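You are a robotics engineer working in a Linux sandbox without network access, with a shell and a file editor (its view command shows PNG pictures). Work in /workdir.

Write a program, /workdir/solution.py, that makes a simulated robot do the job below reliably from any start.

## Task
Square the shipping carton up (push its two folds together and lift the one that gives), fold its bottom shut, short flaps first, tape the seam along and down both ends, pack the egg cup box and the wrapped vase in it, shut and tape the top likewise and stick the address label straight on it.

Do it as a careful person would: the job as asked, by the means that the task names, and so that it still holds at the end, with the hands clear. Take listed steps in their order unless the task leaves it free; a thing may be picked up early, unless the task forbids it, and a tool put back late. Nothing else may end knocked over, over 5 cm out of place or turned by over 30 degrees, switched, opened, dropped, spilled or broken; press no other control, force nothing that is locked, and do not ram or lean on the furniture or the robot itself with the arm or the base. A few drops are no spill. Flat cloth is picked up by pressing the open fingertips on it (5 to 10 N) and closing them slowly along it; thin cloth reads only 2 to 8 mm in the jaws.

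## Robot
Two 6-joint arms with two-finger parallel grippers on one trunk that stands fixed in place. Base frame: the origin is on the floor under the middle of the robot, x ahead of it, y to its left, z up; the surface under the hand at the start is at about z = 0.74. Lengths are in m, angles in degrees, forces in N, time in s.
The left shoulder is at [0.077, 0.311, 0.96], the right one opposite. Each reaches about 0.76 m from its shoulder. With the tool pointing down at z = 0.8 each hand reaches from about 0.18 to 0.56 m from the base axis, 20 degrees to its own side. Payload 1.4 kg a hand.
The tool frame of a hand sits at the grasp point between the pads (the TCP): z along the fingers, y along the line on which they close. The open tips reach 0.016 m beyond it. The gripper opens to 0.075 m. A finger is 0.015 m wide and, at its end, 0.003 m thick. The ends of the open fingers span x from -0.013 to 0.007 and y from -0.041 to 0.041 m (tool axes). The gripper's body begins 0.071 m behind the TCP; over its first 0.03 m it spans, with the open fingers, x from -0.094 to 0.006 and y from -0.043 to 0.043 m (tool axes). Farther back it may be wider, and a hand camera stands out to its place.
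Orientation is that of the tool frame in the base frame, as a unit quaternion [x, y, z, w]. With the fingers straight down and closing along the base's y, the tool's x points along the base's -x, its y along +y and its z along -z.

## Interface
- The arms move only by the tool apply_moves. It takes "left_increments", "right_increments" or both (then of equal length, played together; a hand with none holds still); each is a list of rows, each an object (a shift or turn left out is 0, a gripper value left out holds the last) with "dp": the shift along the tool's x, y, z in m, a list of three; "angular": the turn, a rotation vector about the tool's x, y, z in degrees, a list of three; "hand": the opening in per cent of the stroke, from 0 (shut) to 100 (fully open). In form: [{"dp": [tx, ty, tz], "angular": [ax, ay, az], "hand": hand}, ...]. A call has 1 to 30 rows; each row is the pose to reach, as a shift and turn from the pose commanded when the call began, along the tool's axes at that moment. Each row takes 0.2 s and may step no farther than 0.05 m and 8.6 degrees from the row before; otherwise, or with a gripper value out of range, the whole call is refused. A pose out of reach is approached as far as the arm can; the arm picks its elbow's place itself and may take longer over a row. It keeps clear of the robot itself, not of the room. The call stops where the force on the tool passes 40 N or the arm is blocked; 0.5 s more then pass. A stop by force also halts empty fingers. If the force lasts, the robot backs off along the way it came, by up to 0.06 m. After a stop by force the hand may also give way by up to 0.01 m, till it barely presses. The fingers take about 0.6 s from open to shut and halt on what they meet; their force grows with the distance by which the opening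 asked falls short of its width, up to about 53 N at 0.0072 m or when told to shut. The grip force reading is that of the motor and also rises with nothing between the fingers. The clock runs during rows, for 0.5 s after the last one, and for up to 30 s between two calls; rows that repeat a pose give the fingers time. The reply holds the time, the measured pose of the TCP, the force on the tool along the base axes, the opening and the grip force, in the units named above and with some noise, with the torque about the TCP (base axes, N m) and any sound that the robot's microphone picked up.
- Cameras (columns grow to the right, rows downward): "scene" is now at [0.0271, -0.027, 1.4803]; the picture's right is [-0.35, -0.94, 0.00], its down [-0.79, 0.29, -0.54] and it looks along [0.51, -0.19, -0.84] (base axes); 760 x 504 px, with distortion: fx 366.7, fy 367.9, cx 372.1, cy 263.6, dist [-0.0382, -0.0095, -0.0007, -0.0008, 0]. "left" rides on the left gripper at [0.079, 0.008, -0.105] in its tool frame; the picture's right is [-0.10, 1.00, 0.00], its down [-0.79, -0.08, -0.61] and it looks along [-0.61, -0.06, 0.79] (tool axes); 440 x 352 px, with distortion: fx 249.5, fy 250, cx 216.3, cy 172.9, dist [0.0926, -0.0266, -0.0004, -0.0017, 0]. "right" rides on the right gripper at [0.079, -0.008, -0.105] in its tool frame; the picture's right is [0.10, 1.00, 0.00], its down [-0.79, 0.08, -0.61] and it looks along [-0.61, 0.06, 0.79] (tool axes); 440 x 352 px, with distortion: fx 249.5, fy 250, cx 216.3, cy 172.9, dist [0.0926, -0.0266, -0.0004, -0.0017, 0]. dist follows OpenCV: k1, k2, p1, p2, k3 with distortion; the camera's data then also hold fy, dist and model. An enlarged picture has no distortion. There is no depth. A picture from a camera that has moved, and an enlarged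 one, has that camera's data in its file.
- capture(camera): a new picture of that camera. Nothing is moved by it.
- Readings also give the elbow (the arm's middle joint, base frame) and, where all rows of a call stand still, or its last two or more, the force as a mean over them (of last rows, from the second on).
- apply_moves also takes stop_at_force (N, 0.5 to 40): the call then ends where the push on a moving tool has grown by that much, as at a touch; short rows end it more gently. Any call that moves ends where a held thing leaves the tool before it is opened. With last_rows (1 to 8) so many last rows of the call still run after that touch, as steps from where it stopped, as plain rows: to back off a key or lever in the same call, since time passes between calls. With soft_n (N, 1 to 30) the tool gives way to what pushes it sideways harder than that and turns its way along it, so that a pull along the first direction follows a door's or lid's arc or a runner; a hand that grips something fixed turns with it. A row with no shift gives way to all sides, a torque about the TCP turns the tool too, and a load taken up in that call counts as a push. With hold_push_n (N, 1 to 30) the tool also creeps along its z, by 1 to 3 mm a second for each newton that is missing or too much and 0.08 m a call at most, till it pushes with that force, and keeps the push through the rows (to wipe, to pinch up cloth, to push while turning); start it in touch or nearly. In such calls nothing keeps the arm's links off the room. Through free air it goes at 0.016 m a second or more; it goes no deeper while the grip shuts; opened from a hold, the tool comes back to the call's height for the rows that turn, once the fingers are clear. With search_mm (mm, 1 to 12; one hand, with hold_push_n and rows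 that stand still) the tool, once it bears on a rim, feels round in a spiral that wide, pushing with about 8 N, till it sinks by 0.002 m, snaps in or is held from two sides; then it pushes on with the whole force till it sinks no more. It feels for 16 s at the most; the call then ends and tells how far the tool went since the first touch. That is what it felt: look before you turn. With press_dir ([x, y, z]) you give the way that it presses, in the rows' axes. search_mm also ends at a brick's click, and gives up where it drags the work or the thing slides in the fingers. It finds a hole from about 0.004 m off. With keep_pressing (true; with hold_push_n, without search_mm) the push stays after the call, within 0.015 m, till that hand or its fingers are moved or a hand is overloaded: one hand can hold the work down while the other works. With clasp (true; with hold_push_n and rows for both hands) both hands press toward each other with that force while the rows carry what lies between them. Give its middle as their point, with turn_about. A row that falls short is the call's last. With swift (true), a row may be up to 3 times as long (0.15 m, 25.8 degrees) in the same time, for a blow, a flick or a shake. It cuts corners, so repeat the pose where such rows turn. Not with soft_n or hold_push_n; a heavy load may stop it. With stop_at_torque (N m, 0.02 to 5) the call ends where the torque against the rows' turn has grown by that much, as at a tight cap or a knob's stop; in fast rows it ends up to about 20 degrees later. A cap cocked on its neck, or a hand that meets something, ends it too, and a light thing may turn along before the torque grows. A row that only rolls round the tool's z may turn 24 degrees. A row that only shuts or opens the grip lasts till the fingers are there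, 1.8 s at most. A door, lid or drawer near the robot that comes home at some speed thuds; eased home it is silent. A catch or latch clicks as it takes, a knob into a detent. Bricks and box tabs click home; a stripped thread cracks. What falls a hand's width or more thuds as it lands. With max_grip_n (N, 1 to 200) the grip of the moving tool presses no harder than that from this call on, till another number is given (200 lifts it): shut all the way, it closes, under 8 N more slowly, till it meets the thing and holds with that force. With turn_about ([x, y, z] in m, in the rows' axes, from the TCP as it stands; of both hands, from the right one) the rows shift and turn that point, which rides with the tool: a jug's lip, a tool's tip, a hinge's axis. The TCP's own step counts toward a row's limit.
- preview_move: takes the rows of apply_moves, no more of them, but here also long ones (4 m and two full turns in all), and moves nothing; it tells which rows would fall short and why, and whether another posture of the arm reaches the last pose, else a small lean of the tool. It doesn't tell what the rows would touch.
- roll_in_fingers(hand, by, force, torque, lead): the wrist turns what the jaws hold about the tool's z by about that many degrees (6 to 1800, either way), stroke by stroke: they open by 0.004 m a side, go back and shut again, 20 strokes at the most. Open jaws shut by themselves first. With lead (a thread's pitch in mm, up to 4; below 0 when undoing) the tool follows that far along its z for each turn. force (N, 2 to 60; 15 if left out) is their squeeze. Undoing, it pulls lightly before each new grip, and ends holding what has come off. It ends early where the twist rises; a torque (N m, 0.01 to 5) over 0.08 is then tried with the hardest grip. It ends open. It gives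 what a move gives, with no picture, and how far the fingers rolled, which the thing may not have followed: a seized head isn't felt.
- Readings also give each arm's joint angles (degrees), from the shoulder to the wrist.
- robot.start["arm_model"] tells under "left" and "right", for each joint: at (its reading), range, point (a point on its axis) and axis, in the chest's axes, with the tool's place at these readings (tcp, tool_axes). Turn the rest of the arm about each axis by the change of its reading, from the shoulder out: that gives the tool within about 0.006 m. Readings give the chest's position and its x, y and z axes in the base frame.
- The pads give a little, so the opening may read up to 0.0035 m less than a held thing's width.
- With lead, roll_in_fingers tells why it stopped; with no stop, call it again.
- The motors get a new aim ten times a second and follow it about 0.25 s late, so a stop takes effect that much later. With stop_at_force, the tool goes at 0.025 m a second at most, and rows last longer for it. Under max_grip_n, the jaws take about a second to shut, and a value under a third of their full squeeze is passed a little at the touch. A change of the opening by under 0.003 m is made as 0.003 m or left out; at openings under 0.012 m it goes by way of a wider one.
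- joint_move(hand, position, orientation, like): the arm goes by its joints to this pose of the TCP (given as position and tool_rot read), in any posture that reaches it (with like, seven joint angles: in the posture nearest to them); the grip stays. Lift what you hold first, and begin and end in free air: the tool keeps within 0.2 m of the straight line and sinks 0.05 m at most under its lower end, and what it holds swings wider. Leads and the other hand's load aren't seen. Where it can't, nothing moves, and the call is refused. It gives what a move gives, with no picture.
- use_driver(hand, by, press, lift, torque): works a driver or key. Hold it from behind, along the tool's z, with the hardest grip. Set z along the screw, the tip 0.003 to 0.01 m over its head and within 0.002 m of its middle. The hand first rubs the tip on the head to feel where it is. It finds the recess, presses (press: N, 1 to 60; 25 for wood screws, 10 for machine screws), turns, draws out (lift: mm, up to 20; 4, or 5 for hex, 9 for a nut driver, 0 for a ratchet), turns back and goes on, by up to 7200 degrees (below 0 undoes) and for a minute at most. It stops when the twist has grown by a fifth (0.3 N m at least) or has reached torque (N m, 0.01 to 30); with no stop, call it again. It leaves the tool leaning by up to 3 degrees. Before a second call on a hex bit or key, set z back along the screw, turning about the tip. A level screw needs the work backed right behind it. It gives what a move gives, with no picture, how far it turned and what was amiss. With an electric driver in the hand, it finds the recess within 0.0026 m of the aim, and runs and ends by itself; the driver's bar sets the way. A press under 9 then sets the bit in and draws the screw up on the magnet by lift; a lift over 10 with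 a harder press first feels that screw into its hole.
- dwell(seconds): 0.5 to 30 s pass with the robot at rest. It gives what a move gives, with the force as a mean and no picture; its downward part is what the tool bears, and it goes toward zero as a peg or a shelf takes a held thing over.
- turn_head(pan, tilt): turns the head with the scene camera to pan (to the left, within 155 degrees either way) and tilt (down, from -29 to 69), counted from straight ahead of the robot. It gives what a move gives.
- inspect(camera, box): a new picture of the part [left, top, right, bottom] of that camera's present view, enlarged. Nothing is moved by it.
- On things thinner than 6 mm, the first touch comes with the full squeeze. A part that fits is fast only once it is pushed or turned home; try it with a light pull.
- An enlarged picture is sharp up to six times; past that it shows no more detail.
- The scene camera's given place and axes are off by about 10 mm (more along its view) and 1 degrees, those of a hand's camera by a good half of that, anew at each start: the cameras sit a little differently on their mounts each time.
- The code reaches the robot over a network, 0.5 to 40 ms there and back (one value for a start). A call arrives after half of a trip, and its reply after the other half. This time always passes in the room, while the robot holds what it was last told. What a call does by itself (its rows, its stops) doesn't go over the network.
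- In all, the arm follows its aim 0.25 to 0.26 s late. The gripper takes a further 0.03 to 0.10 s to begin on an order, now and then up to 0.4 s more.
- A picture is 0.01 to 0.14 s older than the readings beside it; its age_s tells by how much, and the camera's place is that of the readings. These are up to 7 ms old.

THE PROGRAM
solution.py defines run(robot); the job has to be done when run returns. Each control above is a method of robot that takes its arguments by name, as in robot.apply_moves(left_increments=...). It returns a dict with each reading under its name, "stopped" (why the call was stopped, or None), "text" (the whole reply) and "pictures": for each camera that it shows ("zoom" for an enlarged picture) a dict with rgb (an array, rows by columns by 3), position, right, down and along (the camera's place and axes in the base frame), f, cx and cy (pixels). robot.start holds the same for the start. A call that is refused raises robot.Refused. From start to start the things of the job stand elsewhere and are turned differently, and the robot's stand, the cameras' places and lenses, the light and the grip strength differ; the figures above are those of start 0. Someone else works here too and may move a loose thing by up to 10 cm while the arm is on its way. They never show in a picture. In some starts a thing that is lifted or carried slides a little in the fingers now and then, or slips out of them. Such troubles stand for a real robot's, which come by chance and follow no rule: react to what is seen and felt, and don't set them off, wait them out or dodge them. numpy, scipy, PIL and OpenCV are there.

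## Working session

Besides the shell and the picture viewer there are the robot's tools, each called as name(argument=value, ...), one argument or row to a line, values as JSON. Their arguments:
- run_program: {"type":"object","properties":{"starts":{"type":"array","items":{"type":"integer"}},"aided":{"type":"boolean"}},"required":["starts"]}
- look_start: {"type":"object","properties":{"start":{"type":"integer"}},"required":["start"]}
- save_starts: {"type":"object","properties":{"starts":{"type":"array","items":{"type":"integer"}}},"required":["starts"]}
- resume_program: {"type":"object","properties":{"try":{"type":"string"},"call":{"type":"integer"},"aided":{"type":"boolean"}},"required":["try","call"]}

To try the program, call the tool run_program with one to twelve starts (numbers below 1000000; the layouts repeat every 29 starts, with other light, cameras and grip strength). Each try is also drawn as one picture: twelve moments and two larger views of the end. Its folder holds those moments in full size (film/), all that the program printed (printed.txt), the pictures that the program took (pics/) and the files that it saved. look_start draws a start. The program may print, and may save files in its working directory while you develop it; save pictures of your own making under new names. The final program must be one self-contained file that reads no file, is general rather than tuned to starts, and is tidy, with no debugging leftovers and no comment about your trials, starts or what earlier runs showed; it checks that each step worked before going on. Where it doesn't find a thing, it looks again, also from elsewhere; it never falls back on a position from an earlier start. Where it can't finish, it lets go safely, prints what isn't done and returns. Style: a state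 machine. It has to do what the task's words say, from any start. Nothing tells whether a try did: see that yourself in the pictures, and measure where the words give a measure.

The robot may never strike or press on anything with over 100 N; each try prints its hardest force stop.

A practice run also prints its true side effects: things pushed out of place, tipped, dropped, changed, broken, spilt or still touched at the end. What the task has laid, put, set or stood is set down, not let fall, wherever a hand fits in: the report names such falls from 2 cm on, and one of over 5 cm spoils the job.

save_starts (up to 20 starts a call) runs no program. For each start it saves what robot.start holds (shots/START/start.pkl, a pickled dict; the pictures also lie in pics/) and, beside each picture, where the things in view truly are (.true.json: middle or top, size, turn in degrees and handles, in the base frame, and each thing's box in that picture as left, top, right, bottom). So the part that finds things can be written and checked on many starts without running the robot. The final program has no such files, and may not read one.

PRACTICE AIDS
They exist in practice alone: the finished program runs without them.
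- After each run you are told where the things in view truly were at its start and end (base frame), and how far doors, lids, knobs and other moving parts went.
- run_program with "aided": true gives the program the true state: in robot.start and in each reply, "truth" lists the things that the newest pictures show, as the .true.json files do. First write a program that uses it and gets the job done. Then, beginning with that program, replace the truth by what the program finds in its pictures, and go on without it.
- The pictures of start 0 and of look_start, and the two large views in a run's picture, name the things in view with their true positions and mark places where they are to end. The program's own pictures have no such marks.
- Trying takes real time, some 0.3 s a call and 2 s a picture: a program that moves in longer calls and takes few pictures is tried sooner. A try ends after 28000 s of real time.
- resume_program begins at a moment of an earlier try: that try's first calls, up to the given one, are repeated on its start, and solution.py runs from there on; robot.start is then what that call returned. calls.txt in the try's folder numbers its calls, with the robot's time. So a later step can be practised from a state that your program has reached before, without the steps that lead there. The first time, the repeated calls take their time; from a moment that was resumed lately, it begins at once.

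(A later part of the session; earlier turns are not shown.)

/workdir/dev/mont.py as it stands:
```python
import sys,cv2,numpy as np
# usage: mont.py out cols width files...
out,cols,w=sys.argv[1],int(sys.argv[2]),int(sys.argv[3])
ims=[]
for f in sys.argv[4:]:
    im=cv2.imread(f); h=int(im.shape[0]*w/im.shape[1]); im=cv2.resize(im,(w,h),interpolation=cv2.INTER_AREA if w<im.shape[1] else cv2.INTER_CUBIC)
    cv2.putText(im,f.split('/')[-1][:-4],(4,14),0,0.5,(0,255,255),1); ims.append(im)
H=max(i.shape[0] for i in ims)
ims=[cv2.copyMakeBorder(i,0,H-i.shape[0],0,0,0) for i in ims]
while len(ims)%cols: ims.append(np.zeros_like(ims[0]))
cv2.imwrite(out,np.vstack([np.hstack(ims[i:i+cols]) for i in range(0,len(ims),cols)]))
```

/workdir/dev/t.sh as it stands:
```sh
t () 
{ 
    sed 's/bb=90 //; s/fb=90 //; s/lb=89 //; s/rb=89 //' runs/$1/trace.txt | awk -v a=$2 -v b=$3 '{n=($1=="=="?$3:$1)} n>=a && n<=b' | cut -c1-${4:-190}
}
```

```bash
cd /workdir; sed 's/139_/13[3-8]_/' tmp/fl.py > tmp/fl2.py; python3 tmp/fl2.py | cut -c1-260 | sed 's/\[sk[^]]*\]//' ; . dev/t.sh; t 139_start2953 500 560 230
```

```text
133_start1017  [sk2 89/81/89/82 n20 F9/12 lag29 mv3/1 -> 54 54]
133_start1160  [sk2 89/81/89/82 n21 F10/12 lag30 mv4/2 -> 55 54]
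133_start1166  [sk1 89/81/89/82 n23 F13/14 lag33 mv30/-2 -> 32 86] [sk0 89/84/89/84 n20 F2/5 lag14 mv0/0 -> 54 54]
133_start1167  [sk2 89/81/89/82 n20 F9/12 lag29 mv3/2 -> 54 55]
133_start1169  [sk2 89/81/89/82 n21 F11/14 lag25 mv5/2 -> 55 54]
133_start1170  [sk2 89/82/89/82 n19 F9/11 lag29 mv3/0 -> 55 55]
133_start1172  [sk2 89/82/89/82 n19 F9/11 lag26 mv3/1 -> 55 53]
133_start1173  [sk2 89/81/89/82 n20 F11/13 lag29 mv4/1 -> 55 53]
134_start1174  [sk2 89/81/89/82 n20 F9/13 lag27 mv2/1 -> 53 54]
134_start1175  [sk2 89/81/89/82 n22 F8/13 lag30 mv6/3 -> 54 54]
134_start1176  [sk2 89/81/89/82 n21 F9/14 lag26 mv5/2 -> 56 53]
134_start1177  [sk2 89/81/89/82 n21 F9/14 lag24 mv4/1 -> 55 53]
134_start1178  [sk3 89/81/89/82 n20 F9/12 lag26 mv4/1 -> 54 54]
134_start1180 
134_start1181  [sk1 89/81/89/82 n21 F10/13 lag28 mv4/2 -> 52 55]
134_start1184  [sk1 89/81/89/82 n22 F9/14 lag26 mv2/1 -> 54 54]
134_start1185  [sk2 89/81/89/82 n21 F9/13 lag22 mv3/1 -> 54 54]
134_start1186  [sk2 89/81/89/82 n21 F9/15 lag40 mv76/4 -> 86 37]
134_start1187  [sk2 89/81/89/82 n21 F9/12 lag25 mv6/2 -> 54 54]
134_start1188 
135_start1175
136_start1175
137_start1161  [sk2 89/81/89/82 n21 F9/12 lag23 mv3/1 -> 55 53]
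137_start1162  [sk2 89/81/89/82 n21 F9/11 lag30 mv4/2 -> 54 54]
137_start1163  [sk2 89/82/89/81 n22 F12/13 lag14 mv3/1 -> 55 54]
137_start1164  [sk2 89/81/89/82 n20 F9/14 lag22 mv2/1 -> 53 55]
137_start1175  [sk2 89/81/89/82 n21 F10/14 lag30 mv4/3 -> 54 54]
137_start1177  [sk2 89/81/89/82 n20 F9/13 lag32 mv6/3 -> 55 53]
137_start1179  [sk2 89/81/89/82 n22 F8/12 lag26 mv8/3 -> 55 56]
137_start1180  [sk2 89/82/89/81 n22 F12/12 lag32 mv2/1 -> 54 54]
137_start1182  [sk2 89/81/89/82 n23 F10/13 lag14 mv4/2 -> 54 55]
137_start1183  [sk2 89/82/89/81 n20 F11/12 lag36 mv3/1 -> 55 54]
137_start1186  [sk2 89/81/89/82 n21 F9/14 lag26 mv4/1 -> 55 54]
137_start1188  [sk2 89/81/89/82 n19 F9/13 lag28 mv4/2 -> 56 53]
138_start1183  [sk2 89/81/89/82 n21 F9/13 lag19 mv3/1 -> 54 54]
138_start2900
138_start2905  [sk2 89/81/89/82 n22 F9/13 lag33 mv15/8 -> 53 47]
138_start2906  [sk2 89/81/89/82 n22 F10/13 lag23 mv4/2 -> 55 53]
138_start2907  [sk2 89/82/89/81 n24 F12/14 lag17 mv3/1 -> 54 55]
138_start2908  [sk2 89/81/89/82 n21 F9/12 lag29 mv4/0 -> 54 54]
138_start2909  [sk2 89/81/89/82 n21 F10/13 lag24 mv5/2 -> 55 53]
138_start2910  [sk2 89/81/89/82 n22 F10/14 lag15 mv2/2 -> 53 55]
138_start2911  [sk2 89/81/89/82 n22 F11/13 lag16 mv4/2 -> 54 54]
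138_start2912  [sk1 90/91 n24 F4/5 lag14 mv3/0 -> 53 54] [sk-1 89/81/89/82 n21 F13/19 lag43 mv85/-16 -> 34 8] [sk-8 89/84/89/85 n24 F8/5 lag28 mv75/-3 -> 33 86]
138_start2914  [sk2 89/82/89/82 n23 F10/11 lag31 mv1/1 -> 53 55]
138_start2920  [sk3 89/81/89/82 n23 F10/14 lag31 mv4/2 -> 54 54]
500 fold_short_flaps:1687 | l [0.404,0.139,0.909] d[0,1,2] r0 F[-2,0,-1] w0.0
501 fold_short_flaps:1688 | l [0.407,0.112,0.894] d[0,3,-1] r1 F[-1,1,0] w0.0 | r [0.415,-0.103,0.894] d[0,-4,-1] r0 F[-1,-1,1] w0.0
502 fold_short_flaps:1689 | l [0.409,0.104,0.894] d[2,3,-1] r1 F[-2,2,0] w0.0 | r [0.416,-0.096,0.892] d[0,-5,-3] r1 F[-1,-2,-1] w0.0
503 fold_short_flaps:1689 | l [0.408,0.099,0.891] d[0,6,-2] r1 F[-2,5,1] w0.0 | r [0.417,-0.089,0.892] d[1,-5,-1] r1 F[-2,-4,1] w0.0
504 fold_short_flaps:1689 | l [0.408,0.086,0.892] d[1,0,1] r0 F[-1,4,2] w0.0 | r [0.416,-0.078,0.89] d[1,-2,-1] r0 F[-1,-5,2] w0.0
505 fold_short_flaps:1689 | l [0.409,0.075,0.885] d[1,-1,0] r0 F[-2,4,2] w0.0 | r [0.416,-0.067,0.884] d[1,-1,-1] r0 F[-1,-5,2] w0.0
506 fold_short_flaps:1689 | l [0.409,0.068,0.878] d[1,0,2] r1 F[-3,4,3] w0.0 | r [0.415,-0.059,0.876] d[0,-1,0] r0 F[-1,-4,3] w0.0
507 fold_short_flaps:1689 | l [0.409,0.061,0.868] d[1,-1,2] r0 F[-2,3,4] w0.0 | r [0.415,-0.053,0.866] d[-1,0,0] r0 F[0,-4,4] w0.0
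508 fold_short_flaps:1689 | l [0.409,0.058,0.856] d[1,-2,2] r0 F[-1,2,4] w0.0 | r [0.414,-0.049,0.854] d[-1,1,0] r0 F[-1,-3,3] w0.0
509 fold_short_flaps:1689 | l [0.409,0.058,0.846] d[2,-3,4] r1 F[2,0,4] w0.0 | r [0.414,-0.049,0.845] d[-1,2,2] r0 F[-1,-1,4] w0.0
510 fold_short_flaps:1689 | l [0.403,0.061,0.829] d[-4,-3,-2] r1 F[0,-1,5] w0.0 | r [0.411,-0.05,0.829] d[-4,4,-2] r1 F[0,1,4] w0.0
511 fold_short_flaps:1689 | l [0.406,0.07,0.82] d[-2,0,-1] r1 F[1,-3,4] w0.0 | r [0.414,-0.058,0.821] d[-2,2,0] r0 F[1,2,5] w0.0
512 fold_short_flaps:1689 | l [0.411,0.074,0.817] d[4,-5,4] r1 F[0,-4,5] w0.0 | r [0.412,-0.071,0.811] d[-3,-2,-2] r1 F[0,3,2] w0.0
513 fold_short_flaps:1689 | l [0.412,0.074,0.816] d[4,-5,3] r1 F[0,-5,5] w0.0 | r [0.414,-0.071,0.812] d[-1,-2,-1] r0 F[0,2,3] w0.0
515 fold_short_flaps:1696 | l [0.408,0.129,0.955] d[1,0,-1] r1 F[0,0,-1] w0.0 | r [0.417,-0.121,0.955] d[2,-1,-1] r1 F[0,0,-1] w0.0
516 fold_short_flaps:1697 | l [0.331,0.36,1.005] d[1,0,5] r1 F[2,0,1] w0.0 | r [0.331,-0.359,1.0] d[1,1,0] r1 F[1,0,0] w0.0
== FOLD_LONG2 518
519 find_box ([0.411, 0.005], -90) skew 3 flaps [91.0, 91.0, 2.0, -2.0] err [-2.0, 1.0] -0.2 lt=89 lw=87 rt=81 front [0.341, 0.001, 0.795] 90/90
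520 swivel:1709 | l [0.482,0.035,0.948] d[-1,0,-4] r1 F[-2,0,0] w53.2
521 swivel:1710 | l [0.483,0.033,0.95] d[0,-1,-2] r0 F[-1,0,0] w53.2
522 swivel:1711 | l [0.481,0.034,0.9] d[-2,0,0] r1 F[0,0,1] w53.2
523 swivel:1713 | l [0.484,0.033,0.897] d[1,-1,-3] r1 F[-1,0,1] w3.0
524 swivel:1715 | l [0.444,0.065,0.899] d[-3,-7,-1] r3 F[0,-2,-1] w3.0
525 swivel:1716 | l [0.446,0.07,0.899] d[-1,-3,-1] r0 F[2,-2,-2] w3.0
526 swivel:1717 | l [0.448,0.075,0.901] d[2,3,1] r2 F[1,0,0] w45.2
527 swivel:1718 | l [0.457,0.071,0.97] d[10,-2,15] r4 F[0,0,0] w45.2
528 swivel:1719 | l [0.332,0.364,1.005] d[2,4,5] r2 F[1,0,0] w45.2
529 find_box ([0.435, -0.009], -26) skew 3 flaps [91.0, 93.0, -0.0, -2.0] err [-3.0, -0.0] -0.1 lt=89 lw=87 rt=81 front [0.409, -0.075, 0.795] 154/90
530 fold_long_flaps:1730 | l [0.484,0.098,0.946] d[-2,2,-7] r2 F[-2,-1,-1] w0.0 | r [0.38,-0.115,0.949] d[-4,-1,-4] r2 F[0,0,1] w0.0
531 fold_long_flaps:1731 | l [0.471,0.086,0.891] d[-8,3,-8] r3 F[1,0,1] w0.0 | r [0.384,-0.108,0.887] d[-7,-7,-12] r3 F[0,0,1] w0.0
532 fold_long_flaps:1732 | l [0.479,0.096,0.906] d[4,0,-2] r1 F[2,0,0] w0.0 | r [0.383,-0.102,0.915] d[5,4,7] r2 F[1,1,1] w0.0
533 fold_long_flaps:1732 | l [0.479,0.096,0.911] d[3,0,2] r1 F[2,-1,-1] w0.0 | r [0.38,-0.104,0.911] d[1,2,3] r1 F[0,0,-1] w0.0
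534 fold_long_flaps:1732 | l [0.475,0.096,0.908] d[-1,1,0] r0 F[0,-1,0] w0.0 | r [0.379,-0.104,0.91] d[1,2,2] r1 F[0,0,0] w0.0
535 fold_long_flaps:1733 | l [0.47,0.069,0.898] d[-3,-1,-1] r1 F[2,0,-1] w0.0 | r [0.397,-0.088,0.895] d[0,-1,-4] r1 F[-2,-1,0] w0.0
536 fold_long_flaps:1733 | l [0.47,0.061,0.899] d[1,1,0] r0 F[2,0,-1] w0.0 | r [0.401,-0.08,0.898] d[-1,-1,-1] r1 F[-1,-2,0] w0.0
537 fold_long_flaps:1734 | l [0.468,0.057,0.9] d[3,4,1] r1 F[4,4,1] w0.0 | r [0.403,-0.072,0.898] d[-2,-1,-1] r0 F[-2,-4,0] w0.0
538 fold_long_flaps:1734 | l [0.467,0.057,0.899] d[2,4,0] r1 F[2,5,0] w0.0 | r [0.403,-0.071,0.898] d[-2,0,-1] r0 F[-3,-4,1] w0.0
539 fold_long_flaps:1734 | l [0.463,0.048,0.899] d[4,6,1] r1 F[3,8,3] w0.0 | r [0.409,-0.062,0.894] d[-2,-2,-4] r1 F[-5,-7,2] w0.0
540 fold_long_flaps:1734 | l [0.462,0.044,0.898] d[3,2,0] r1 F[4,9,4] w0.0 | r [0.409,-0.062,0.895] d[-2,-2,-3] r1 F[-3,-6,0] w0.0
541 fold_long_flaps:1734 | l [0.462,0.038,0.896] d[7,7,3] r2 F[3,12,8] w0.0 | r [0.412,-0.055,0.891] d[-4,-6,-2] r1 F[-8,-9,7] w0.0
542 fold_long_flaps:1734 | l [0.461,0.036,0.895] d[7,5,2] r2 F[2,13,8] w0.0 | r [0.413,-0.054,0.89] d[-3,-5,-3] r1 F[-10,-12,8] w0.0
543 fold_long_flaps:1734 | l [0.466,0.032,0.893] d[16,10,9] r4 F[2,14,9] w0.0 | r [0.42,-0.051,0.887] d[0,-10,3] r2 F[-12,-12,14] w0.0
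544 fold_long_flaps:1734 | l [0.445,0.009,0.876] d[-5,-14,-8] r2 F[4,5,5] w0.0 | r [0.423,-0.04,0.876] d[3,1,-8] r0 F[-4,-6,6] w0.0
545 fold_long_flaps:1734 | l [0.407,0.001,0.866] d[-40,-16,-8] r9 F[2,1,5] w0.0 | r [0.423,-0.024,0.882] d[1,11,8] r3 F[-4,-6,6] w0.0
546 fold_long_flaps:1734 | l [0.412,0.004,0.866] d[-36,-13,-8] r8 F[-3,-1,3] w0.0 | r [0.424,-0.025,0.881] d[1,10,7] r3 F[-3,-3,6] w0.0
547 fold_long_flaps:1734 | l [0.425,0.009,0.865] d[-22,-6,1] r5 F[-5,-1,9] w0.0 | r [0.434,-0.022,0.88] d[10,11,16] r4 F[-2,-2,7] w0.0
548 fold_long_flaps:1734 | l [0.436,0.013,0.858] d[-10,-2,-6] r3 F[-2,-1,5] w0.0 | r [0.432,-0.026,0.876] d[9,7,12] r4 F[2,2,6] w0.0
549 fold_long_flaps:1734 | l [0.467,0.028,0.851] d[20,14,-4] r6 F[-3,-1,5] w0.0 | r [0.386,-0.06,0.805] d[-38,-28,-50] r12 F[0,-1,0] w0.0
550 fold_long_flaps:1734 | l [0.464,0.026,0.852] d[18,11,-3] r5 F[1,-1,3] w0.0 | r [0.412,-0.043,0.839] d[-11,-10,-16] r4 F[1,0,-1] w0.0
551 fold_long_flaps:1736 | l [0.464,0.026,0.851] d[17,11,-2] r5 F[1,-2,4] w0.0 | r [0.414,-0.043,0.84] d[-10,-11,-13] r4 F[0,1,1] w0.0
553 fold_long_flaps:1740 | l [0.485,0.099,0.938] d[0,3,-5] r1 F[-3,0,-1] w0.0 | r [0.385,-0.113,0.945] d[1,1,2] r1 F[0,2,0] w0.0
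554 fold_long_flaps:1741 | l [0.331,0.359,1.005] d[1,-1,5] r2 F[2,1,0] w0.0 | r [0.333,-0.36,1.001] d[3,0,1] r1 F[-1,0,-3] w0.0
555 find_box ([0.487, 0.025], -33) skew 1 flaps [102.0, 97.0, 30.0, 51.0] err [-1.0, 1.0] -0.1 bt=49 ft=29 lt=89 lw=88 rt=87 front [0.45, -0.037, 0.795] 147/90
== FOLD_LONG2 557
558 find_box ([0.486, 0.025], -33) skew 1 flaps [103.0, 98.0, 29.0, 51.0] err [-1.0, 1.0] -0.2 bt=49 ft=29 lt=89 lw=88 rt=87 front [0.45, -0.037, 0.795] 147/90
558 swing:1756 | l [0.339,0.358,0.991] d[0,-1,4] r1 F0 w0.0 | r [0.338,-0.355,0.986] d[-1,3,0] r0 F0 w0.0
559 recover:2324 | l [0.33,0.359,1.004] d[0,-1,0] r0 F[0,0,0] w0.0 | r [0.329,-0.356,0.999] d[0,1,0] r0 F[0,0,0] w0.0
560 recover:2329 | l [0.31,0.362,1.045] d[1,-1,2] r1 F[0,-1,-1] w0.0
```

```bash
cd /workdir; . dev/t.sh; t 139_start2908 20 140 200; grep -n "Trouble" runs/139_start2908/printed.txt | head -20
```

```text
22 calibrate:1323 | l [0.572,0.142,0.863] d[2,2,3] r2 F[-2,1,1] w0.0 | r [0.561,-0.06,0.875] d[1,0,5] r1 F[-2,-1,0] w0.0
25 calibrate:1323 | l [0.416,0.477,0.851] d[-4,-3,-9] r9 F[1,1,-2] w0.0 | r [0.52,-0.303,0.947] d[0,-3,-3] r5 F[2,-1,-1] w0.0
29 calibrate:1331 | l [0.335,0.362,1.004] d[5,2,4] r2 F[-1,0,0] w0.0 | r [0.333,-0.361,1.001] d[3,-1,1] r2 F[-1,0,-2] w0.0
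30 survey:2355 | l [0.209,0.558,0.995] d[-1,-2,-5] r1 F[-1,-1,-1] w0.0 | r [0.21,-0.559,0.997] d[0,1,-3] r0 F[0,1,0] w0.0
32 find_flat ([0.485, 0.153], -82) angle 2 err [-3.0, 1.0] 0.2 lw=2 front [0.502, 0.053, 0.742] -82/0
35 measure_gun ([0.742, -0.278], -113) err [-4.0, 4.0] -0.7
35 find_gun ([0.742, -0.278], -113) err [-4.0, 4.0] -0.7
37 measure_label ([0.512, -0.33], -7) err [-2.0, -1.0] -0.4
37 find_label ([0.512, -0.33], -7) err [-2.0, -1.0] -0.4
== CLEAR 39
40 seek:1372 | l [0.209,0.559,0.995] d[-1,-1,-5] r1 F[0,-1,-1] w0.0
42 find_item ([0.554, 0.257], 0) egg cup box err [1.0, 4.0] 0.4
43 seek:1372 | l [0.209,0.559,0.995] d[-1,-1,-5] r1 F[0,-1,-2] w0.0
45 find_item ([0.698, 0.063], 70) wrapped vase err [-3.0, 1.0] -1.3
46 take_hold:1390 | l [0.524,0.257,0.868] d[0,0,-1] r0 F[-3,-1,-2] w74.9
47 item_under ([0.546, 0.251], 0) egg cup box err [-7.0, -2.0] 0.3
48 take_hold:1404 | l [0.545,0.253,0.807] d[-1,-1,2] r0 F[-4,0,0] w74.9
49 take_hold:1406 | l [0.551,0.254,0.763] d[1,0,2] r0 F[-1,0,1] w74.9
50 take_hold:1409 | l [0.549,0.254,0.756] d[-1,0,-5] r0 F[-4,1,0] w67.9
51 take_hold:1410 | l [0.55,0.254,0.779] d[2,0,2] r0 F[-2,0,-1] w67.9
52 take_hold:1411 | l [0.55,0.254,0.78] d[1,0,3] r0 F[0,0,-1] w53.3
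53 lift:1419 | l [0.521,0.255,0.864] d[0,1,-5] r0 F[0,0,-2] w53.3
54 set_down:1446 | l [0.304,0.582,0.849] d[-6,2,-2] r1 F[0,2,-1] w53.3
55 set_down:1448 | l [0.314,0.579,0.788] d[4,-1,2] r1 F[0,-1,-1] w53.3
56 set_down:1450 | l [0.311,0.579,0.769] d[1,-1,8] r1 F[-1,-1,6] w53.3
57 set_down:1451 | l [0.311,0.579,0.779] d[2,0,2] r1 F[1,0,2] w74.9
58 set_down:1452 | l [0.293,0.564,0.872] d[6,3,3] r2 F[0,0,0] w74.9
59 item_under ([0.309, 0.579], 40) egg cup box err [-5.0, 4.0] 0.5
== CLEAR 61
62 seek:1372 | l [0.212,0.559,1.007] d[2,-1,7] r1 F[1,0,2] w74.9
64 find_item ([0.698, 0.063], 70) wrapped vase err [-3.0, 1.0] -1.1
65 take_hold:1390 | l [0.625,0.047,0.852] d[-2,-1,2] r0 F[-3,2,0] w74.9
66 item_under ([0.704, 0.061], 71) wrapped vase err [3.0, -1.0] -0.2
67 take_hold:1404 | l [0.675,0.063,0.808] d[1,-1,2] r0 F[-4,2,-1] w74.9
68 take_hold:1406 | l [0.703,0.06,0.773] d[1,-2,3] r1 F[-4,1,1] w74.9
69 take_hold:1409 | l [0.701,0.061,0.766] d[0,-2,0] r1 F[1,0,1] w60.1
70 take_hold:1411 | l [0.692,0.061,0.78] d[1,-2,1] r1 F[1,0,1] w58.0
71 draw_nearer:1427 | l [0.667,0.071,0.78] d[3,-3,2] r1 F[3,-1,2] w57.7
72 draw_nearer:1427 | l [0.641,0.082,0.785] d[5,-2,6] r2 F[2,-2,2] w54.3
73 draw_nearer:1427 | l [0.615,0.093,0.787] d[7,-2,9] r2 F[3,-1,3] w52.5
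74 draw_nearer:1429 | l [0.604,0.097,0.778] d[-4,2,-1] r1 F[1,0,1] w74.9
75 draw_nearer:1431 | l [0.548,0.078,0.852] d[2,-1,1] r0 F[2,-1,0] w74.9
== CLEAR 77
78 seek:1372 | l [0.211,0.562,1.003] d[1,2,3] r1 F[0,0,1] w74.9
80 find_item ([0.625, 0.094], 71) wrapped vase err [-2.0, 2.0] -1.6
81 take_hold:1390 | l [0.578,0.084,0.861] d[-5,-3,2] r1 F[-4,0,0] w74.9
82 take_hold:1391 | l [0.578,0.09,0.877] d[0,1,2] r1 F[-4,1,0] w74.9
83 item_under ([0.628, 0.093], 73) wrapped vase err [1.0, 1.0] 0.1
84 take_hold:1404 | l [0.614,0.101,0.8] d[2,3,-1] r1 F[-4,1,1] w74.9
85 take_hold:1405 | l [0.61,0.1,0.817] d[3,0,1] r1 F[-3,1,1] w74.9
86 take_hold:1405 | l [0.608,0.099,0.816] d[1,0,0] r0 F[2,0,1] w74.9
87 take_hold:1406 | l [0.624,0.094,0.758] d[-3,0,-1] r0 F[-4,2,0] w74.9
88 take_hold:1409 | l [0.628,0.092,0.759] d[1,-1,3] r1 F[-3,2,0] w60.1
89 take_hold:1411 | l [0.625,0.093,0.772] d[4,-2,1] r1 F[-2,1,0] w1.0
90 recover:2324 | l [0.625,0.094,0.772] d[1,1,1] r0 F[-1,0,0] w1.0 | r [0.21,-0.562,1.0] d[0,0,0] r0 F[0,0,-1] w0.0
91 recover:2329 | l [0.625,0.093,0.772] d[0,0,1] r0 F[2,0,0] w16.1
92 recover:2329 | l [0.614,0.097,0.812] d[1,0,-2] r0 F[5,0,-1] w16.1
93 recover:2329 | r [0.202,-0.545,1.04] d[1,-1,2] r1 F[0,0,-1] w0.0
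94 recover:2329 | l [0.609,0.099,0.902] d[1,0,-7] r0 F[-3,0,0] w16.1
95 recover:2329 | l [0.328,0.359,1.002] d[-2,-1,2] r1 F[1,0,1] w16.1 | r [0.328,-0.36,1.001] d[-2,0,1] r0 F[1,-1,1] w0.0
== CLEAR 97
98 seek:1372 | l [0.208,0.558,0.996] d[-2,-2,-4] r1 F[-1,1,-1] w16.1
100 find_item ([0.691, 0.065], 74) wrapped vase err [-3.0, 1.0] -1.4
101 take_hold:1390 | l [0.619,0.063,0.851] d[-4,-1,-3] r1 F[-2,1,-1] w74.9
102 take_hold:1391 | l [0.617,0.066,0.871] d[3,-1,4] r1 F[-4,1,1] w74.9
103 take_hold:1391 | l [0.617,0.065,0.87] d[2,-1,4] r1 F[-1,0,1] w74.9
104 take_hold:1391 | l [0.615,0.066,0.868] d[0,-1,1] r0 F[0,0,0] w74.9
105 item_under ([0.69, 0.064], 74) wrapped vase err [-4.0, -0.0] -0.8
106 take_hold:1404 | l [0.664,0.074,0.803] d[-1,2,-3] r0 F[-4,2,-1] w74.9
107 take_hold:1405 | l [0.658,0.074,0.822] d[2,0,4] r1 F[-4,2,2] w74.9
108 take_hold:1405 | l [0.656,0.074,0.82] d[0,0,2] r0 F[-2,0,2] w74.9
109 take_hold:1406 | l [0.691,0.064,0.766] d[0,0,-2] r0 F[-4,1,0] w74.9
110 take_hold:1409 | l [0.691,0.064,0.767] d[1,-1,2] r0 F[-5,2,2] w59.8
111 take_hold:1411 | l [0.691,0.063,0.788] d[9,-4,11] r3 F[-6,2,8] w26.8
112 recover:2324 | l [0.693,0.062,0.792] d[3,-1,4] r1 F[-1,0,2] w16.9 | r [0.328,-0.36,1.001] d[0,0,-1] r0 F[0,0,0] w0.0
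113 recover:2329 | l [0.692,0.063,0.791] d[2,0,3] r1 F[-3,1,-1] w31.7
114 recover:2329 | l [0.668,0.071,0.819] d[-2,1,-6] r1 F[4,-2,0] w31.7
115 recover:2329 | r [0.311,-0.364,1.041] d[2,-1,1] r1 F[0,0,-1] w0.0
116 recover:2329 | l [0.661,0.072,0.908] d[0,-1,-8] r0 F[0,0,0] w31.7
117 recover:2329 | l [0.329,0.359,1.003] d[-1,-1,3] r1 F[0,0,0] w31.7 | r [0.33,-0.362,0.999] d[0,-2,-1] r1 F[-1,0,1] w0.0
== CLEAR 119
120 seek:1372 | l [0.207,0.558,0.995] d[-3,-2,-5] r1 F[-1,-1,-1] w31.7
122 find_item ([0.715, 0.056], 72) wrapped vase err [-3.0, 1.0] -1.2
123 take_hold:1390 | l [0.633,0.062,0.846] d[-4,1,-1] r1 F[-2,0,0] w74.9
124 take_hold:1391 | l [0.627,0.064,0.862] d[1,-1,3] r0 F[-3,2,1] w74.9
125 take_hold:1391 | l [0.628,0.062,0.863] d[2,-2,4] r1 F[-1,-1,1] w74.9
126 take_hold:1391 | l [0.627,0.063,0.86] d[1,-2,2] r1 F[0,0,2] w74.9
127 item_under ([0.716, 0.054], 73) wrapped vase err [-2.0, -1.0] 0.1
128 take_hold:1404 | l [0.686,0.065,0.804] d[0,0,-1] r1 F[-4,0,0] w74.9
129 take_hold:1406 | l [0.717,0.055,0.775] d[1,0,2] r1 F[-4,1,1] w74.9
130 take_hold:1409 | l [0.715,0.055,0.773] d[0,0,5] r0 F[-4,1,1] w60.1
131 take_hold:1410 | l [0.705,0.059,0.777] d[0,0,-2] r0 F[-2,1,0] w60.1
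132 take_hold:1411 | l [0.714,0.054,0.79] d[9,-4,11] r3 F[-1,0,1] w0.0
133 recover:2324 | l [0.71,0.055,0.784] d[-4,1,-6] r1 F[2,0,0] w0.0 | r [0.33,-0.361,0.997] d[0,0,0] r0 F[0,0,0] w0.0
134 recover:2329 | l [0.69,0.061,0.821] d[0,-1,-3] r0 F[4,-1,0] w0.0
135 recover:2329 | r [0.312,-0.365,1.036] d[1,-1,0] r1 F[0,0,-2] w0.0
136 recover:2329 | l [0.679,0.066,0.906] d[-1,0,-7] r0 F[0,0,-1] w0.0
137 recover:2329 | l [0.682,0.064,1.0] d[3,-2,6] r2 F[-2,1,0] w0.0
138 recover:2329 | l [0.329,0.358,1.002] d[-1,-2,2] r1 F[1,0,0] w0.0 | r [0.329,-0.361,0.999] d[-1,-1,-1] r1 F[1,-1,1] w0.0
== CLEAR 140
1:Trouble while trying to move the wares out of the way: the wrapped vase is not in the hand.
2:Trouble while trying to move the wares out of the way: the wrapped vase is not in the hand.
3:Trouble while trying to move the wares out of the way: the wrapped vase is not in the hand.
4:Trouble while trying to move the wares out of the way: the wrapped vase is out of reach.
5:Trouble while trying to move the wares out of the way: the wrapped vase is out of reach.
6:Trouble while trying to move the wares out of the way: the wrapped vase is out of reach.
```

```bash
cd /workdir; . dev/t.sh; t 139_start1166 676 725 200; grep -n "Trouble" runs/139_start1166/printed.txt | head -20; cat dev/src/20_arm.py
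```

```text
676 lay_gun:2008 | r [0.644,-0.499,0.774] d[-1,-1,9] r1 F[-4,0,2] w24.5
677 leave_handle:1924 | r [0.639,-0.495,0.757] d[2,-1,7] r1 F[-4,2,0] w74.5
678 leave_handle:1926 | r [0.536,-0.466,0.967] d[3,-1,3] r1 F[2,0,1] w74.5
679 leave_handle:1928 | r [0.33,-0.36,1.005] d[0,0,5] r1 F[1,-1,1] w74.5
== TAKE_LABEL2 681
682 find_box ([0.447, -0.004], -24) skew 1 flaps [90.0, 90.0, 90.0, 90.0] err [-2.0, -2.0] -0.4 bt=90 ft=90 lt=90 lw=88 rt=90 front [0.422, -0.069, 0.795] 157/90
683 swing:1756 | l [0.493,0.115,0.897] d[-5,4,-3] r1 F[-3,-1,-1] w0.0 | r [0.391,-0.124,0.893] d[-5,-4,-7] r2 F[1,0,1] w0.0
684 swing:1757 | l [0.482,0.09,0.801] d[-6,1,1] r1 F[0,0,0] w0.0 | r [0.396,-0.102,0.792] d[-10,-5,-8] r3 F[1,0,0] w0.0
685 swing:1758 | l [0.49,0.099,0.814] d[4,-1,3] r1 F[0,1,1] w0.0 | r [0.402,-0.103,0.815] d[5,0,4] r1 F[0,-1,1] w0.0
686 swing:1758 | l [0.484,0.101,0.809] d[-2,1,-2] r1 F[-2,0,1] w0.0 | r [0.401,-0.104,0.814] d[4,0,3] r1 F[-1,-1,0] w0.0
687 swing:1758 | l [0.484,0.101,0.809] d[-2,1,-2] r1 F[-2,0,0] w0.0 | r [0.397,-0.104,0.812] d[1,0,0] r0 F[0,0,0] w0.0
688 swing:1759 | l [0.474,0.064,0.794] d[-3,-1,-6] r1 F[4,2,-2] w0.0 | r [0.418,-0.071,0.804] d[2,3,4] r1 F[-2,-4,2] w0.0
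689 swing:1760 | l [0.454,0.076,0.794] d[-10,-1,-6] r2 F[2,4,-1] w0.0 | r [0.434,-0.07,0.804] d[2,4,4] r2 F[-2,-4,-1] w0.0
690 swing:1760 | l [0.449,0.083,0.805] d[0,-2,5] r1 F[1,4,-2] w0.0 | r [0.447,-0.064,0.803] d[-1,5,3] r1 F[-1,-4,1] w0.0
691 swing:1760 | l [0.442,0.089,0.806] d[7,0,6] r2 F[0,5,0] w0.0 | r [0.459,-0.057,0.803] d[-4,5,3] r1 F[-2,-4,1] w0.0
692 swing:1760 | l [0.428,0.089,0.807] d[6,-2,7] r2 F[0,4,-1] w0.0 | r [0.481,-0.047,0.803] d[2,4,3] r1 F[-1,-4,0] w0.0
693 swing:1760 | l [0.427,0.089,0.806] d[6,-2,6] r2 F[-1,5,0] w0.0 | r [0.48,-0.048,0.803] d[1,3,3] r2 F[1,-4,0] w0.0
694 swing:1761 | l [0.41,0.11,0.8] d[-2,-5,0] r1 F[2,-1,-1] w0.0 | r [0.487,-0.073,0.802] d[-1,1,2] r1 F[-3,0,0] w0.0
695 swing:1763 | l [0.41,0.134,0.91] d[8,-3,10] r2 F[0,-1,0] w0.0 | r [0.5,-0.095,0.899] d[3,2,-1] r1 F[0,0,-1] w0.0
696 swing:1764 | l [0.331,0.356,1.005] d[1,-4,5] r2 F[0,-1,-1] w0.0 | r [0.335,-0.359,1.009] d[5,1,9] r2 F[0,0,1] w0.0
697 find_box ([0.455, 0.02], 18) skew 1 flaps [90.0, 90.0, 85.0, 90.0] err [-3.0, -2.0] -0.2 bt=90 ft=90 lt=90 lw=88 rt=90 front [0.482, -0.046, 0.795] -162/90
698 take_label:2583 | r [0.21,-0.56,0.997] d[0,0,-3] r1 F[0,0,-1] w0.0
700 measure_label ([0.344, -0.358], 12) err [-1.0, -4.0] -0.2
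700 find_label ([0.344, -0.358], 12) err [-1.0, -4.0] -0.2
701 take_label:2585 | r [0.329,-0.362,1.003] d[-1,-2,3] r0 F[1,0,1] w0.0
702 peel_label:2194 | r [0.287,-0.371,0.905] d[-1,-1,0] r1 F[1,-1,1] w42.3
704 peel_label:2197 | r [0.26,-0.371,0.833] d[-7,3,-2] r3 F[0,0,0] w42.3
705 peel_label:2198 | r [0.282,-0.374,0.852] d[2,-2,1] r1 F[1,0,0] w42.3
706 peel_label:2198 | r [0.283,-0.372,0.852] d[3,0,1] r1 F[0,-1,0] w42.3
707 peel_label:2199 | r [0.267,-0.371,0.808] d[-2,3,-2] r1 F[-1,0,2] w42.3
708 peel_label:2199 | r [0.289,-0.371,0.812] d[1,-1,2] r1 F[-2,0,0] w42.3
709 peel_label:2200 | r [0.303,-0.368,0.828] d[1,-1,1] r0 F[-1,0,1] w42.3
710 peel_label:2201 | r [0.291,-0.371,0.825] d[1,-1,0] r1 F[-1,-1,-1] w42.3
711 peel_label:2201 | r [0.294,-0.37,0.835] d[0,0,2] r1 F[0,-1,-2] w42.3
712 peel_label:2201 | r [0.296,-0.368,0.839] d[-1,0,-1] r0 F[0,-1,-1] w42.3
713 peel_label:2202 | r [0.299,-0.365,0.842] d[0,0,0] r0 F[-2,-1,2] w0.2
714 recover:2324 | l [0.328,0.357,1.005] d[0,0,0] r0 F[0,0,0] w0.0 | r [0.298,-0.366,0.843] d[0,0,0] r0 F[0,0,0] w0.3
715 recover:2329 | l [0.309,0.36,1.044] d[2,-1,0] r1 F[0,-1,0] w0.0
716 recover:2329 | r [0.275,-0.376,0.876] d[2,-4,-1] r2 F[0,1,-1] w0.2
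717 recover:2329 | r [0.263,-0.375,0.966] d[1,0,-2] r2 F[0,0,-1] w0.3
718 recover:2329 | r [0.264,-0.375,1.046] d[2,0,-1] r1 F[0,0,-2] w0.2
719 recover:2329 | l [0.33,0.362,0.998] d[0,2,-2] r1 F[-1,1,1] w0.0 | r [0.328,-0.358,0.994] d[-2,2,-6] r2 F[-1,0,-1] w0.2
== TAKE_LABEL2 723
724 find_box ([0.455, 0.02], 18) skew 1 flaps [90.0, 90.0, 85.0, 90.0] err [-3.0, -2.0] -0.2 bt=90 ft=90 lt=90 lw=88 rt=90 front [0.482, -0.046, 0.795] -162/90
725 take_label:2583 | r [0.21,-0.558,0.998] d[0,2,-2] r1 F[-1,2,0] w0.2
6:Trouble while trying to take the label: the move was stopped: stopped in row 8 (right hand): the force on the tool passed its limit at 40 N (the readings are from after the stop); the commanded pose is now the measured one.
7:Trouble while trying to take the label: the label is not to be seen.
8:Trouble while trying to take the label: the label is not to be seen.
9:Trouble while trying to take the label: the label is not to be seen.
10:Trouble while trying to take the label: the label is not to be seen.
11:Trouble while trying to take the label: the label is not to be seen.
# ---------------------------------------------------------------------------------------- arms

TCP = np.zeros(3)
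TIP = np.array([0, 0, 0.016])
OPEN = 0.075


class Arm:
    """Kinematics and give of one arm, and what it was last told.

    Joints: base yaw, shoulder, elbow, wrist pitch, wrist yaw, roll.  They are springs with
    friction, so the pose sent leads the pose wanted by the deflection that the wanted push, the
    load and the friction need, plus a bias learnt from the readings.
    """

    UPPER, FORE, FORE_OFFSET, WRIST, TOOL, TOOL_OFFSET, SHOULDER = (
        0.264, 0.245, 0.06, 0.074, 0.1664, 0.044, 0.02)
    STIFFNESS = np.radians([80, 80, 80, 10, 10, 10.0])
    FRICTION = np.array([0.2, 1.0, 0.7, 0.8, 0.75, 0.75])

    def __init__(self, name):
        self.name = name
        self.side = 1 if name == "left" else -1
        self.base = self.read_base = np.array([0.06, 0.3 * self.side, 0.96])
        self.offsets = np.zeros(6)
        inward, outward = 100, 140
        self.low = np.array([-(inward if self.side > 0 else outward), -88, 21, -88, -88, -118.0])
        self.high = np.array([outward if self.side > 0 else inward, 118, 175, 88, 88, 118.0])
        self.adrift = False
        self.carry()

    def carry(self, weight=0.0, at=TCP, rests=None):
        """Note the weight that the hand carries, and where it rests with it."""
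        self.weight, self.weight_at = weight, at
        self.rests = rests or Goal([0.33, 0.36 * self.side, 1.0], aim(-10 * self.side, 55))

    def read(self, reply):
        self.posture = j = reply[f"{self.name}_joint angles"]
        side = self.side
        self.reading = (np.array(reply[f"{self.name}_position"]),
                        np.array([-side * j[0], j[1], j[3], j[4], side * (j[5] - 90), -side * j[6]]))
        self.joints = self.reading[1] + self.offsets
        self.position, self.axes = self.true_pose(self.reading)
        self.width = reply[f"{self.name}_width"]

    def read_pose(self, q):
        """The tool's pose as the robot reckons it from these joint readings."""
        position, axes = self.pose_at(q)
        return position - self.base + self.read_base, axes

    def true_pose(self, reading):
        position, q = reading
        true_position, axes = self.pose_at(q + self.offsets)
        return position + true_position - self.read_pose(q)[0], axes

    def calibrate(self, offsets, error):
        """Set how far the joints are off their readings, and the TCP when it points down."""
        q = np.array([-8 * self.side, 30, 85, 65, 0, 0])
        self.offsets = offsets
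        self.base = self.read_base + error + self.pose_at(q)[0] - self.pose_at(q + offsets)[0]

    def stay(self):
        """Want the pose that the tool has, and no push."""
        self.wanted = self.pose_at(self.joints)
        self.wrench, self.drag, self.bias, self.slack = np.zeros((4, 6))
        self.joints_before, self.leaves_from, self.short_move = self.joints, None, False

    def increments(self, rows):
        """Rows of joint angles and openings in the form that the robot takes."""
        position, axes = self.read_pose(self.sent)
        steps = []
        for q, width, _ in rows:
            pose = self.read_pose(q)
            steps.append({"dp": (axes.T @ (pose[0] - position)).tolist(),
                          "angular": rotvec(axes.T @ pose[1]).tolist()})
            if width is not None:
                steps[-1]["hand"] = float(np.clip(100 * width / OPEN, 0, 100))
        return steps

    def relax(self):
        """Forget the bias that was learnt in touch with something."""
        self.bias = np.zeros(6)

    def at(self, point):
        """Where a point of the tool is."""
        return self.position + self.axes @ point

    def aimed(self, point=TCP):
        """Where a point of the tool is wanted."""
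        return self.wanted[0] + self.wanted[1] @ point

    def lag(self, point=TCP):
        return self.aimed(point) - self.at(point)

    def chain(self, q):
        """The tool's pose, a point on each joint's axis, and these axes."""
        axes = rot(Z, q[0])
        across, shoulder = axes[:, 1], self.base + self.SHOULDER * axes[:, 0]
        axes = axes @ rot(Y, q[1])
        elbow = shoulder + self.UPPER * axes[:, 2]
        axes = axes @ rot(Y, q[2] - 90)
        wrist = elbow + axes @ [self.FORE, 0, self.FORE_OFFSET]
        axes = axes @ rot(Y, q[3])
        hand, up = wrist + self.WRIST * axes[:, 0], axes[:, 2]
        axes = axes @ rot(Z, q[4]) @ rot(X, q[5])
        pose = hand + axes @ [self.TOOL, 0, -self.TOOL_OFFSET], axes @ FORWARD
        return (pose, np.array([self.base, shoulder, elbow, wrist, hand, hand]),
                np.array([Z, across, across, across, up, axes[:, 0]]))

    def pose_at(self, q):
        return self.chain(q)[0]

    def solve(self, position, axes):
        """The joint angles of a tool pose, or None beyond the arm's length."""
        hand = position - self.TOOL * axes[:, 2] - self.TOOL_OFFSET * axes[:, 0] - self.base
        base_yaw = yaw_of(hand)
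        _, y, z = (rot(Z, -base_yaw) @ axes).T
        wrist_yaw = atan2(z[1], np.hypot(z[0], z[2]))
        pitch = wrap(atan2(-z[2], z[0]) - 60) + 60
        y = rot(Z, -wrist_yaw) @ rot(Y, -pitch) @ y
        out = norm(hand[:2]) - self.SHOULDER - self.WRIST * cos(pitch)
        up = hand[2] + self.WRIST * sin(pitch)
        fore = np.hypot(self.FORE, self.FORE_OFFSET)
        bend = (out ** 2 + up ** 2 - self.UPPER ** 2 - fore ** 2) / (2 * self.UPPER * fore)
        if abs(bend) > 1:
            return None
        bend = np.degrees(np.arccos(bend))
        shoulder = atan2(out, up) - atan2(fore * sin(bend), self.UPPER + fore * cos(bend))
        elbow = bend + atan2(self.FORE_OFFSET, self.FORE)
        return np.array([base_yaw, shoulder, elbow, pitch + 90 - shoulder - elbow, wrist_yaw,
                         atan2(y[2], y[1])])

    def joints_for(self, position, axes):
        q = self.solve(position, axes)
        if q is None:
            raise Trouble(f"the {self.name} hand cannot reach {np.round(position, 2)}")
        return q

    def room(self, point, axes, at=TCP):
        """How far the joints are from their limits and the trunk with this tool point there."""
        q = self.solve(point - axes @ at, axes)
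        if q is None:
            return -90
        q = q - self.offsets
        return min((q - self.low).min(), (self.high - q).min(), q[2] - 26,
                   max(69 + self.side * q[0], 35 - q[1]))

    def first_in_reach(self, goals, room=5):
        for goal in goals:
            if self.room(goal.point, goal.axes, goal.at) >= room:
                return goal
        raise Trouble(f"the {self.name} hand cannot reach {np.round(goal.point, 2)}")

    def torques(self, q, wrench):
        (position, _), points, axes = self.chain(q)
        return np.cross(axes, position - points) @ wrench[:3] + axes @ wrench[3:]

    def deflection(self, q, wrench):
        """How far the joints give under the load and under this push of the tool."""
        lift = self.weight * Z
        load = np.r_[lift, np.cross(self.pose_at(q)[1] @ self.weight_at, lift)]
        return self.torques(q, wrench + load) / self.STIFFNESS

    def spare_lead(self, q, wrench):
        """How far the lead can be taken back while friction holds a heavy load where it is."""
        if self.weight < 3 or wrench.any():
            return np.zeros(6)
        return 0.8 * self.FRICTION * (np.sign(self.deflection(q, wrench)) + self.drag)

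    def learn(self, bearing=False, gain=0.8):
        """Split what the joints trail into friction and bias.

        While the tool is bearing on something, nothing is learnt along its push.
        """
        q = self.joints
        lag = self.sent + self.slack + self.offsets - q - self.deflection(q, self.wrench)
        step = q - self.joints_before
        if not self.short_move:
            step = np.where(np.abs(self.drag) > 0.99, self.drag, 0)
        moving = gain * (lag - self.FRICTION * np.sign(step) - self.bias)
        stuck = np.clip(self.bias, lag - self.FRICTION, lag + self.FRICTION) - self.bias
        change = np.where(np.abs(step) > 0.3, moving, stuck)
        if bearing and self.wrench.any():
            torques = self.torques(q, self.wrench)
            give = torques / self.STIFFNESS
            along = give * (torques @ change) / (torques @ give)
            change, lag = change - along, lag - along
        self.bias = self.bias + change
        self.drag = np.clip((lag - self.bias) / self.FRICTION, -1, 1)
        self.joints_before, self.leaves_from, self.short_move = q, q, True

    def links(self):
        """The light-coloured links as (end, end, radius)."""
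        _, (_, shoulder, elbow, wrist, hand, _), _ = self.chain(self.joints)
        return [(shoulder, elbow, 0.07), (elbow, wrist, 0.075), (wrist, hand, 0.05)]


class Goal:
    """Where a point of the tool goes, the tool's axes and opening there, and its push.

    Whatever is None stays as it is.
    """

    def __init__(self, point=None, axes=None, width=None, push=(0, 0, 0), at=TCP):
        self.point, self.axes, self.width, self.at = point, axes, width, np.asarray(at, float)
        self.push = None if push is None else np.asarray(push, float)
```

```bash
cd /workdir; grep -n "class Ware" -A22 dev/src/45_things.py; grep -n "EGG_BOX =\|VASE =" dev/src/*.py; . dev/t.sh; t 138_start2908 61 100 200; grep -l "vase is not in the hand" runs/1[23]*/printed.txt
```

```text
dev/src/45_things.py:85:EGG_BOX = Ware("egg cup box", PINK, (0.1, 0.054, 0.046), 0.0, 0.002)
dev/src/45_things.py:86:VASE = Ware("wrapped vase", MINT, (0.125, 0.046, 0.044), 0.007, 0.008)
== CLEAR 61
62 seek:1355 | l [0.213,0.56,1.006] d[3,0,6] r1 F[1,1,1] w74.9
64 find_item ([0.698, 0.063], 70) wrapped vase err [-3.0, 1.0] -1.0
65 take_hold:1373 | l [0.624,0.059,0.85] d[-4,2,-2] r1 F[-4,0,0] w74.9
66 take_hold:1374 | l [0.622,0.058,0.87] d[3,-1,5] r1 F[-2,2,0] w74.9
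67 take_hold:1374 | l [0.622,0.058,0.869] d[3,-1,4] r1 F[-1,0,0] w74.9
68 take_hold:1374 | l [0.62,0.058,0.868] d[1,-1,2] r0 F[-1,0,1] w74.9
69 item_under ([0.699, 0.059], 69) wrapped vase err [-2.0, -3.0] -2.1
70 take_hold:1387 | l [0.671,0.066,0.804] d[-2,0,-2] r0 F[-4,0,1] w74.9
71 take_hold:1389 | l [0.7,0.059,0.773] d[2,-2,3] r1 F[-4,2,0] w74.9
72 take_hold:1392 | l [0.7,0.059,0.768] d[1,-2,3] r1 F[-2,0,0] w60.1
73 take_hold:1393 | l [0.693,0.061,0.777] d[4,-2,-1] r1 F[4,-1,1] w60.3
74 take_hold:1393 | l [0.692,0.061,0.778] d[3,-2,0] r1 F[4,-2,0] w60.3
75 take_hold:1393 | l [0.691,0.062,0.778] d[2,-1,0] r1 F[1,0,0] w60.3
76 take_hold:1394 | l [0.689,0.063,0.782] d[0,0,4] r0 F[1,0,1] w56.4
77 draw_nearer:1410 | l [0.663,0.073,0.782] d[2,-1,4] r1 F[4,-2,1] w55.6
78 draw_nearer:1410 | l [0.637,0.084,0.783] d[4,0,5] r1 F[3,-1,3] w55.4
79 draw_nearer:1410 | l [0.611,0.093,0.787] d[6,-2,9] r2 F[2,-1,4] w51.5
80 draw_nearer:1412 | l [0.599,0.097,0.777] d[-6,2,-1] r1 F[1,-1,1] w74.6
81 draw_nearer:1414 | l [0.548,0.088,0.854] d[3,1,2] r0 F[3,0,0] w74.6
== CLEAR 83
84 seek:1355 | l [0.212,0.561,1.003] d[2,1,3] r2 F[0,1,1] w74.6
86 find_item ([0.624, 0.093], 71) wrapped vase err [-2.0, 1.0] -0.4
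87 take_hold:1373 | l [0.578,0.083,0.862] d[-3,-4,2] r1 F[-3,1,0] w74.6
88 take_hold:1374 | l [0.578,0.089,0.876] d[2,1,2] r1 F[-3,2,-1] w74.6
89 item_under ([0.625, 0.093], 71) wrapped vase err [-1.0, 1.0] 0.2
90 take_hold:1387 | l [0.61,0.103,0.8] d[1,5,-1] r1 F[-4,2,-1] w74.6
91 take_hold:1388 | l [0.61,0.1,0.82] d[5,0,4] r1 F[-4,1,0] w74.6
92 take_hold:1388 | l [0.605,0.1,0.815] d[0,0,-1] r0 F[0,0,0] w74.6
93 take_hold:1389 | l [0.621,0.093,0.754] d[-3,0,-4] r1 F[-4,1,1] w74.6
94 take_hold:1392 | l [0.625,0.092,0.756] d[1,-1,0] r0 F[-2,1,1] w59.5
95 take_hold:1394 | l [0.622,0.093,0.775] d[3,-2,3] r1 F[-1,1,5] w53.3
96 lift:1402 | l [0.591,0.093,0.809] d[0,0,0] r0 F[-1,0,-1] w45.8
97 recover:2306 | l [0.587,0.094,0.824] d[0,0,0] r0 F[2,-1,-2] w45.8 | r [0.21,-0.562,1.0] d[0,0,0] r0 F[-1,0,-1] w0.0
98 recover:2311 | l [0.581,0.096,0.831] d[-5,2,-13] r2 F[-1,0,-3] w45.8
99 recover:2311 | r [0.206,-0.554,1.038] d[1,-1,1] r1 F[1,0,-2] w0.0
100 recover:2311 | l [0.59,0.093,0.916] d[4,-1,3] r1 F[-3,0,-3] w45.8
runs/128_start18/printed.txt
runs/131_start1016/printed.txt
runs/131_start1020/printed.txt
runs/137_start1186/printed.txt
runs/138_start2914/printed.txt
runs/139_start2900/printed.txt
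runs/139_start2908/printed.txt
```

```bash
cd /workdir; ls runs/139_start2908/*.png; python3 dev/mont.py tmp/c.png 2 760 runs/139_start2908/s*CLEAR*.png | tail -1; grep -c "draw_nearer" runs/1[23]*/trace.txt | grep -v ":0"; sed -n 60,110p dev/src/45_things.py
```

```text
runs/139_start2908/film.png
runs/139_start2908/s038_SURVEY.png
runs/139_start2908/s060_CLEAR.png
runs/139_start2908/s076_CLEAR.png
runs/139_start2908/s096_CLEAR.png
runs/139_start2908/s118_CLEAR.png
runs/139_start2908/s139_CLEAR.png
runs/139_start2908/s148_CLEAR.png
runs/139_start2908/s157_CLEAR.png
runs/139_start2908/s166_CLEAR.png
runs/120_start20/trace.txt:5
runs/128_start20/trace.txt:5
runs/128_start23/trace.txt:5
runs/130_start23/trace.txt:5
runs/134_start1180/trace.txt:5
runs/137_start1180/trace.txt:5
runs/137_start1183/trace.txt:5
runs/138_start1183/trace.txt:5
runs/138_start2908/trace.txt:5
runs/138_start2920/trace.txt:5
runs/139_start2908/trace.txt:5
    """

    ON_FLAPS, ON_BOTTOM = 0.179, 0.110

    def __init__(self, x, y, yaw, high, skew=0.0, flaps=(0, 0, 0, 0)):
        super().__init__(x, y, yaw)
        self.high, self.skew, self.flaps = high, skew, tuple(flaps)

    def changed(self, place=None, flaps=None):
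        place = place or self
        return Box(*place.point[:2], place.yaw, self.high, self.skew, flaps or self.flaps)

    def shape(self):
        along, across = (LONG / 2 + 0.002) * self.ex, (SHORT / 2 + 0.002) * heading(self.yaw + 90 + self.skew)
        parts = [[self.at(up=up) + a * along + b * across
                  for up in (0, self.high) for a in (-1, 1) for b in (-1, 1)]]
        hinges = ((-along, across), (along, across), (-across, along), (across, along))
        for (out, half), angle in zip(hinges, self.flaps):
            way = cos(angle) * Z - sin(angle) * unit(out)
            parts.append([self.at(up=self.high) + out + end * 0.97 * half + r * way
                          for end in (-1, 1) for r in (0, FLAP)])
        return parts


Ware = collections.namedtuple("Ware", "name colour size chamfer grip_depth")
EGG_BOX = Ware("egg cup box", PINK, (0.1, 0.054, 0.046), 0.0, 0.002)
VASE = Ware("wrapped vase", MINT, (0.125, 0.046, 0.044), 0.007, 0.008)


class Item(Placed):
    """One of the wares, lying with its length along ex."""

    def __init__(self, ware, x, y, yaw, floor=0.0):
        super().__init__(x, y, yaw)
        self.ware, self.centre = ware, self.at(up=floor + ware.size[2] / 2)

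    def shape(self):
        return [cuboid(self.centre, rot(Z, self.yaw), self.ware.size, self.ware.chamfer)]


class Label(Placed):
    """The address label, its red band toward ex; it bends in three strips."""

    LENGTH, WIDTH, STRIP, ON_FEEDER = 0.114, 0.076, 0.038, 0.075

    def __init__(self, x, y, yaw, high=ON_FEEDER):
        super().__init__(x, y, yaw)
        self.centre = self.at(up=high)

    def shape(self):
        return [cuboid(self.centre, rot(Z, self.yaw), (self.LENGTH, self.WIDTH, 0))]
```

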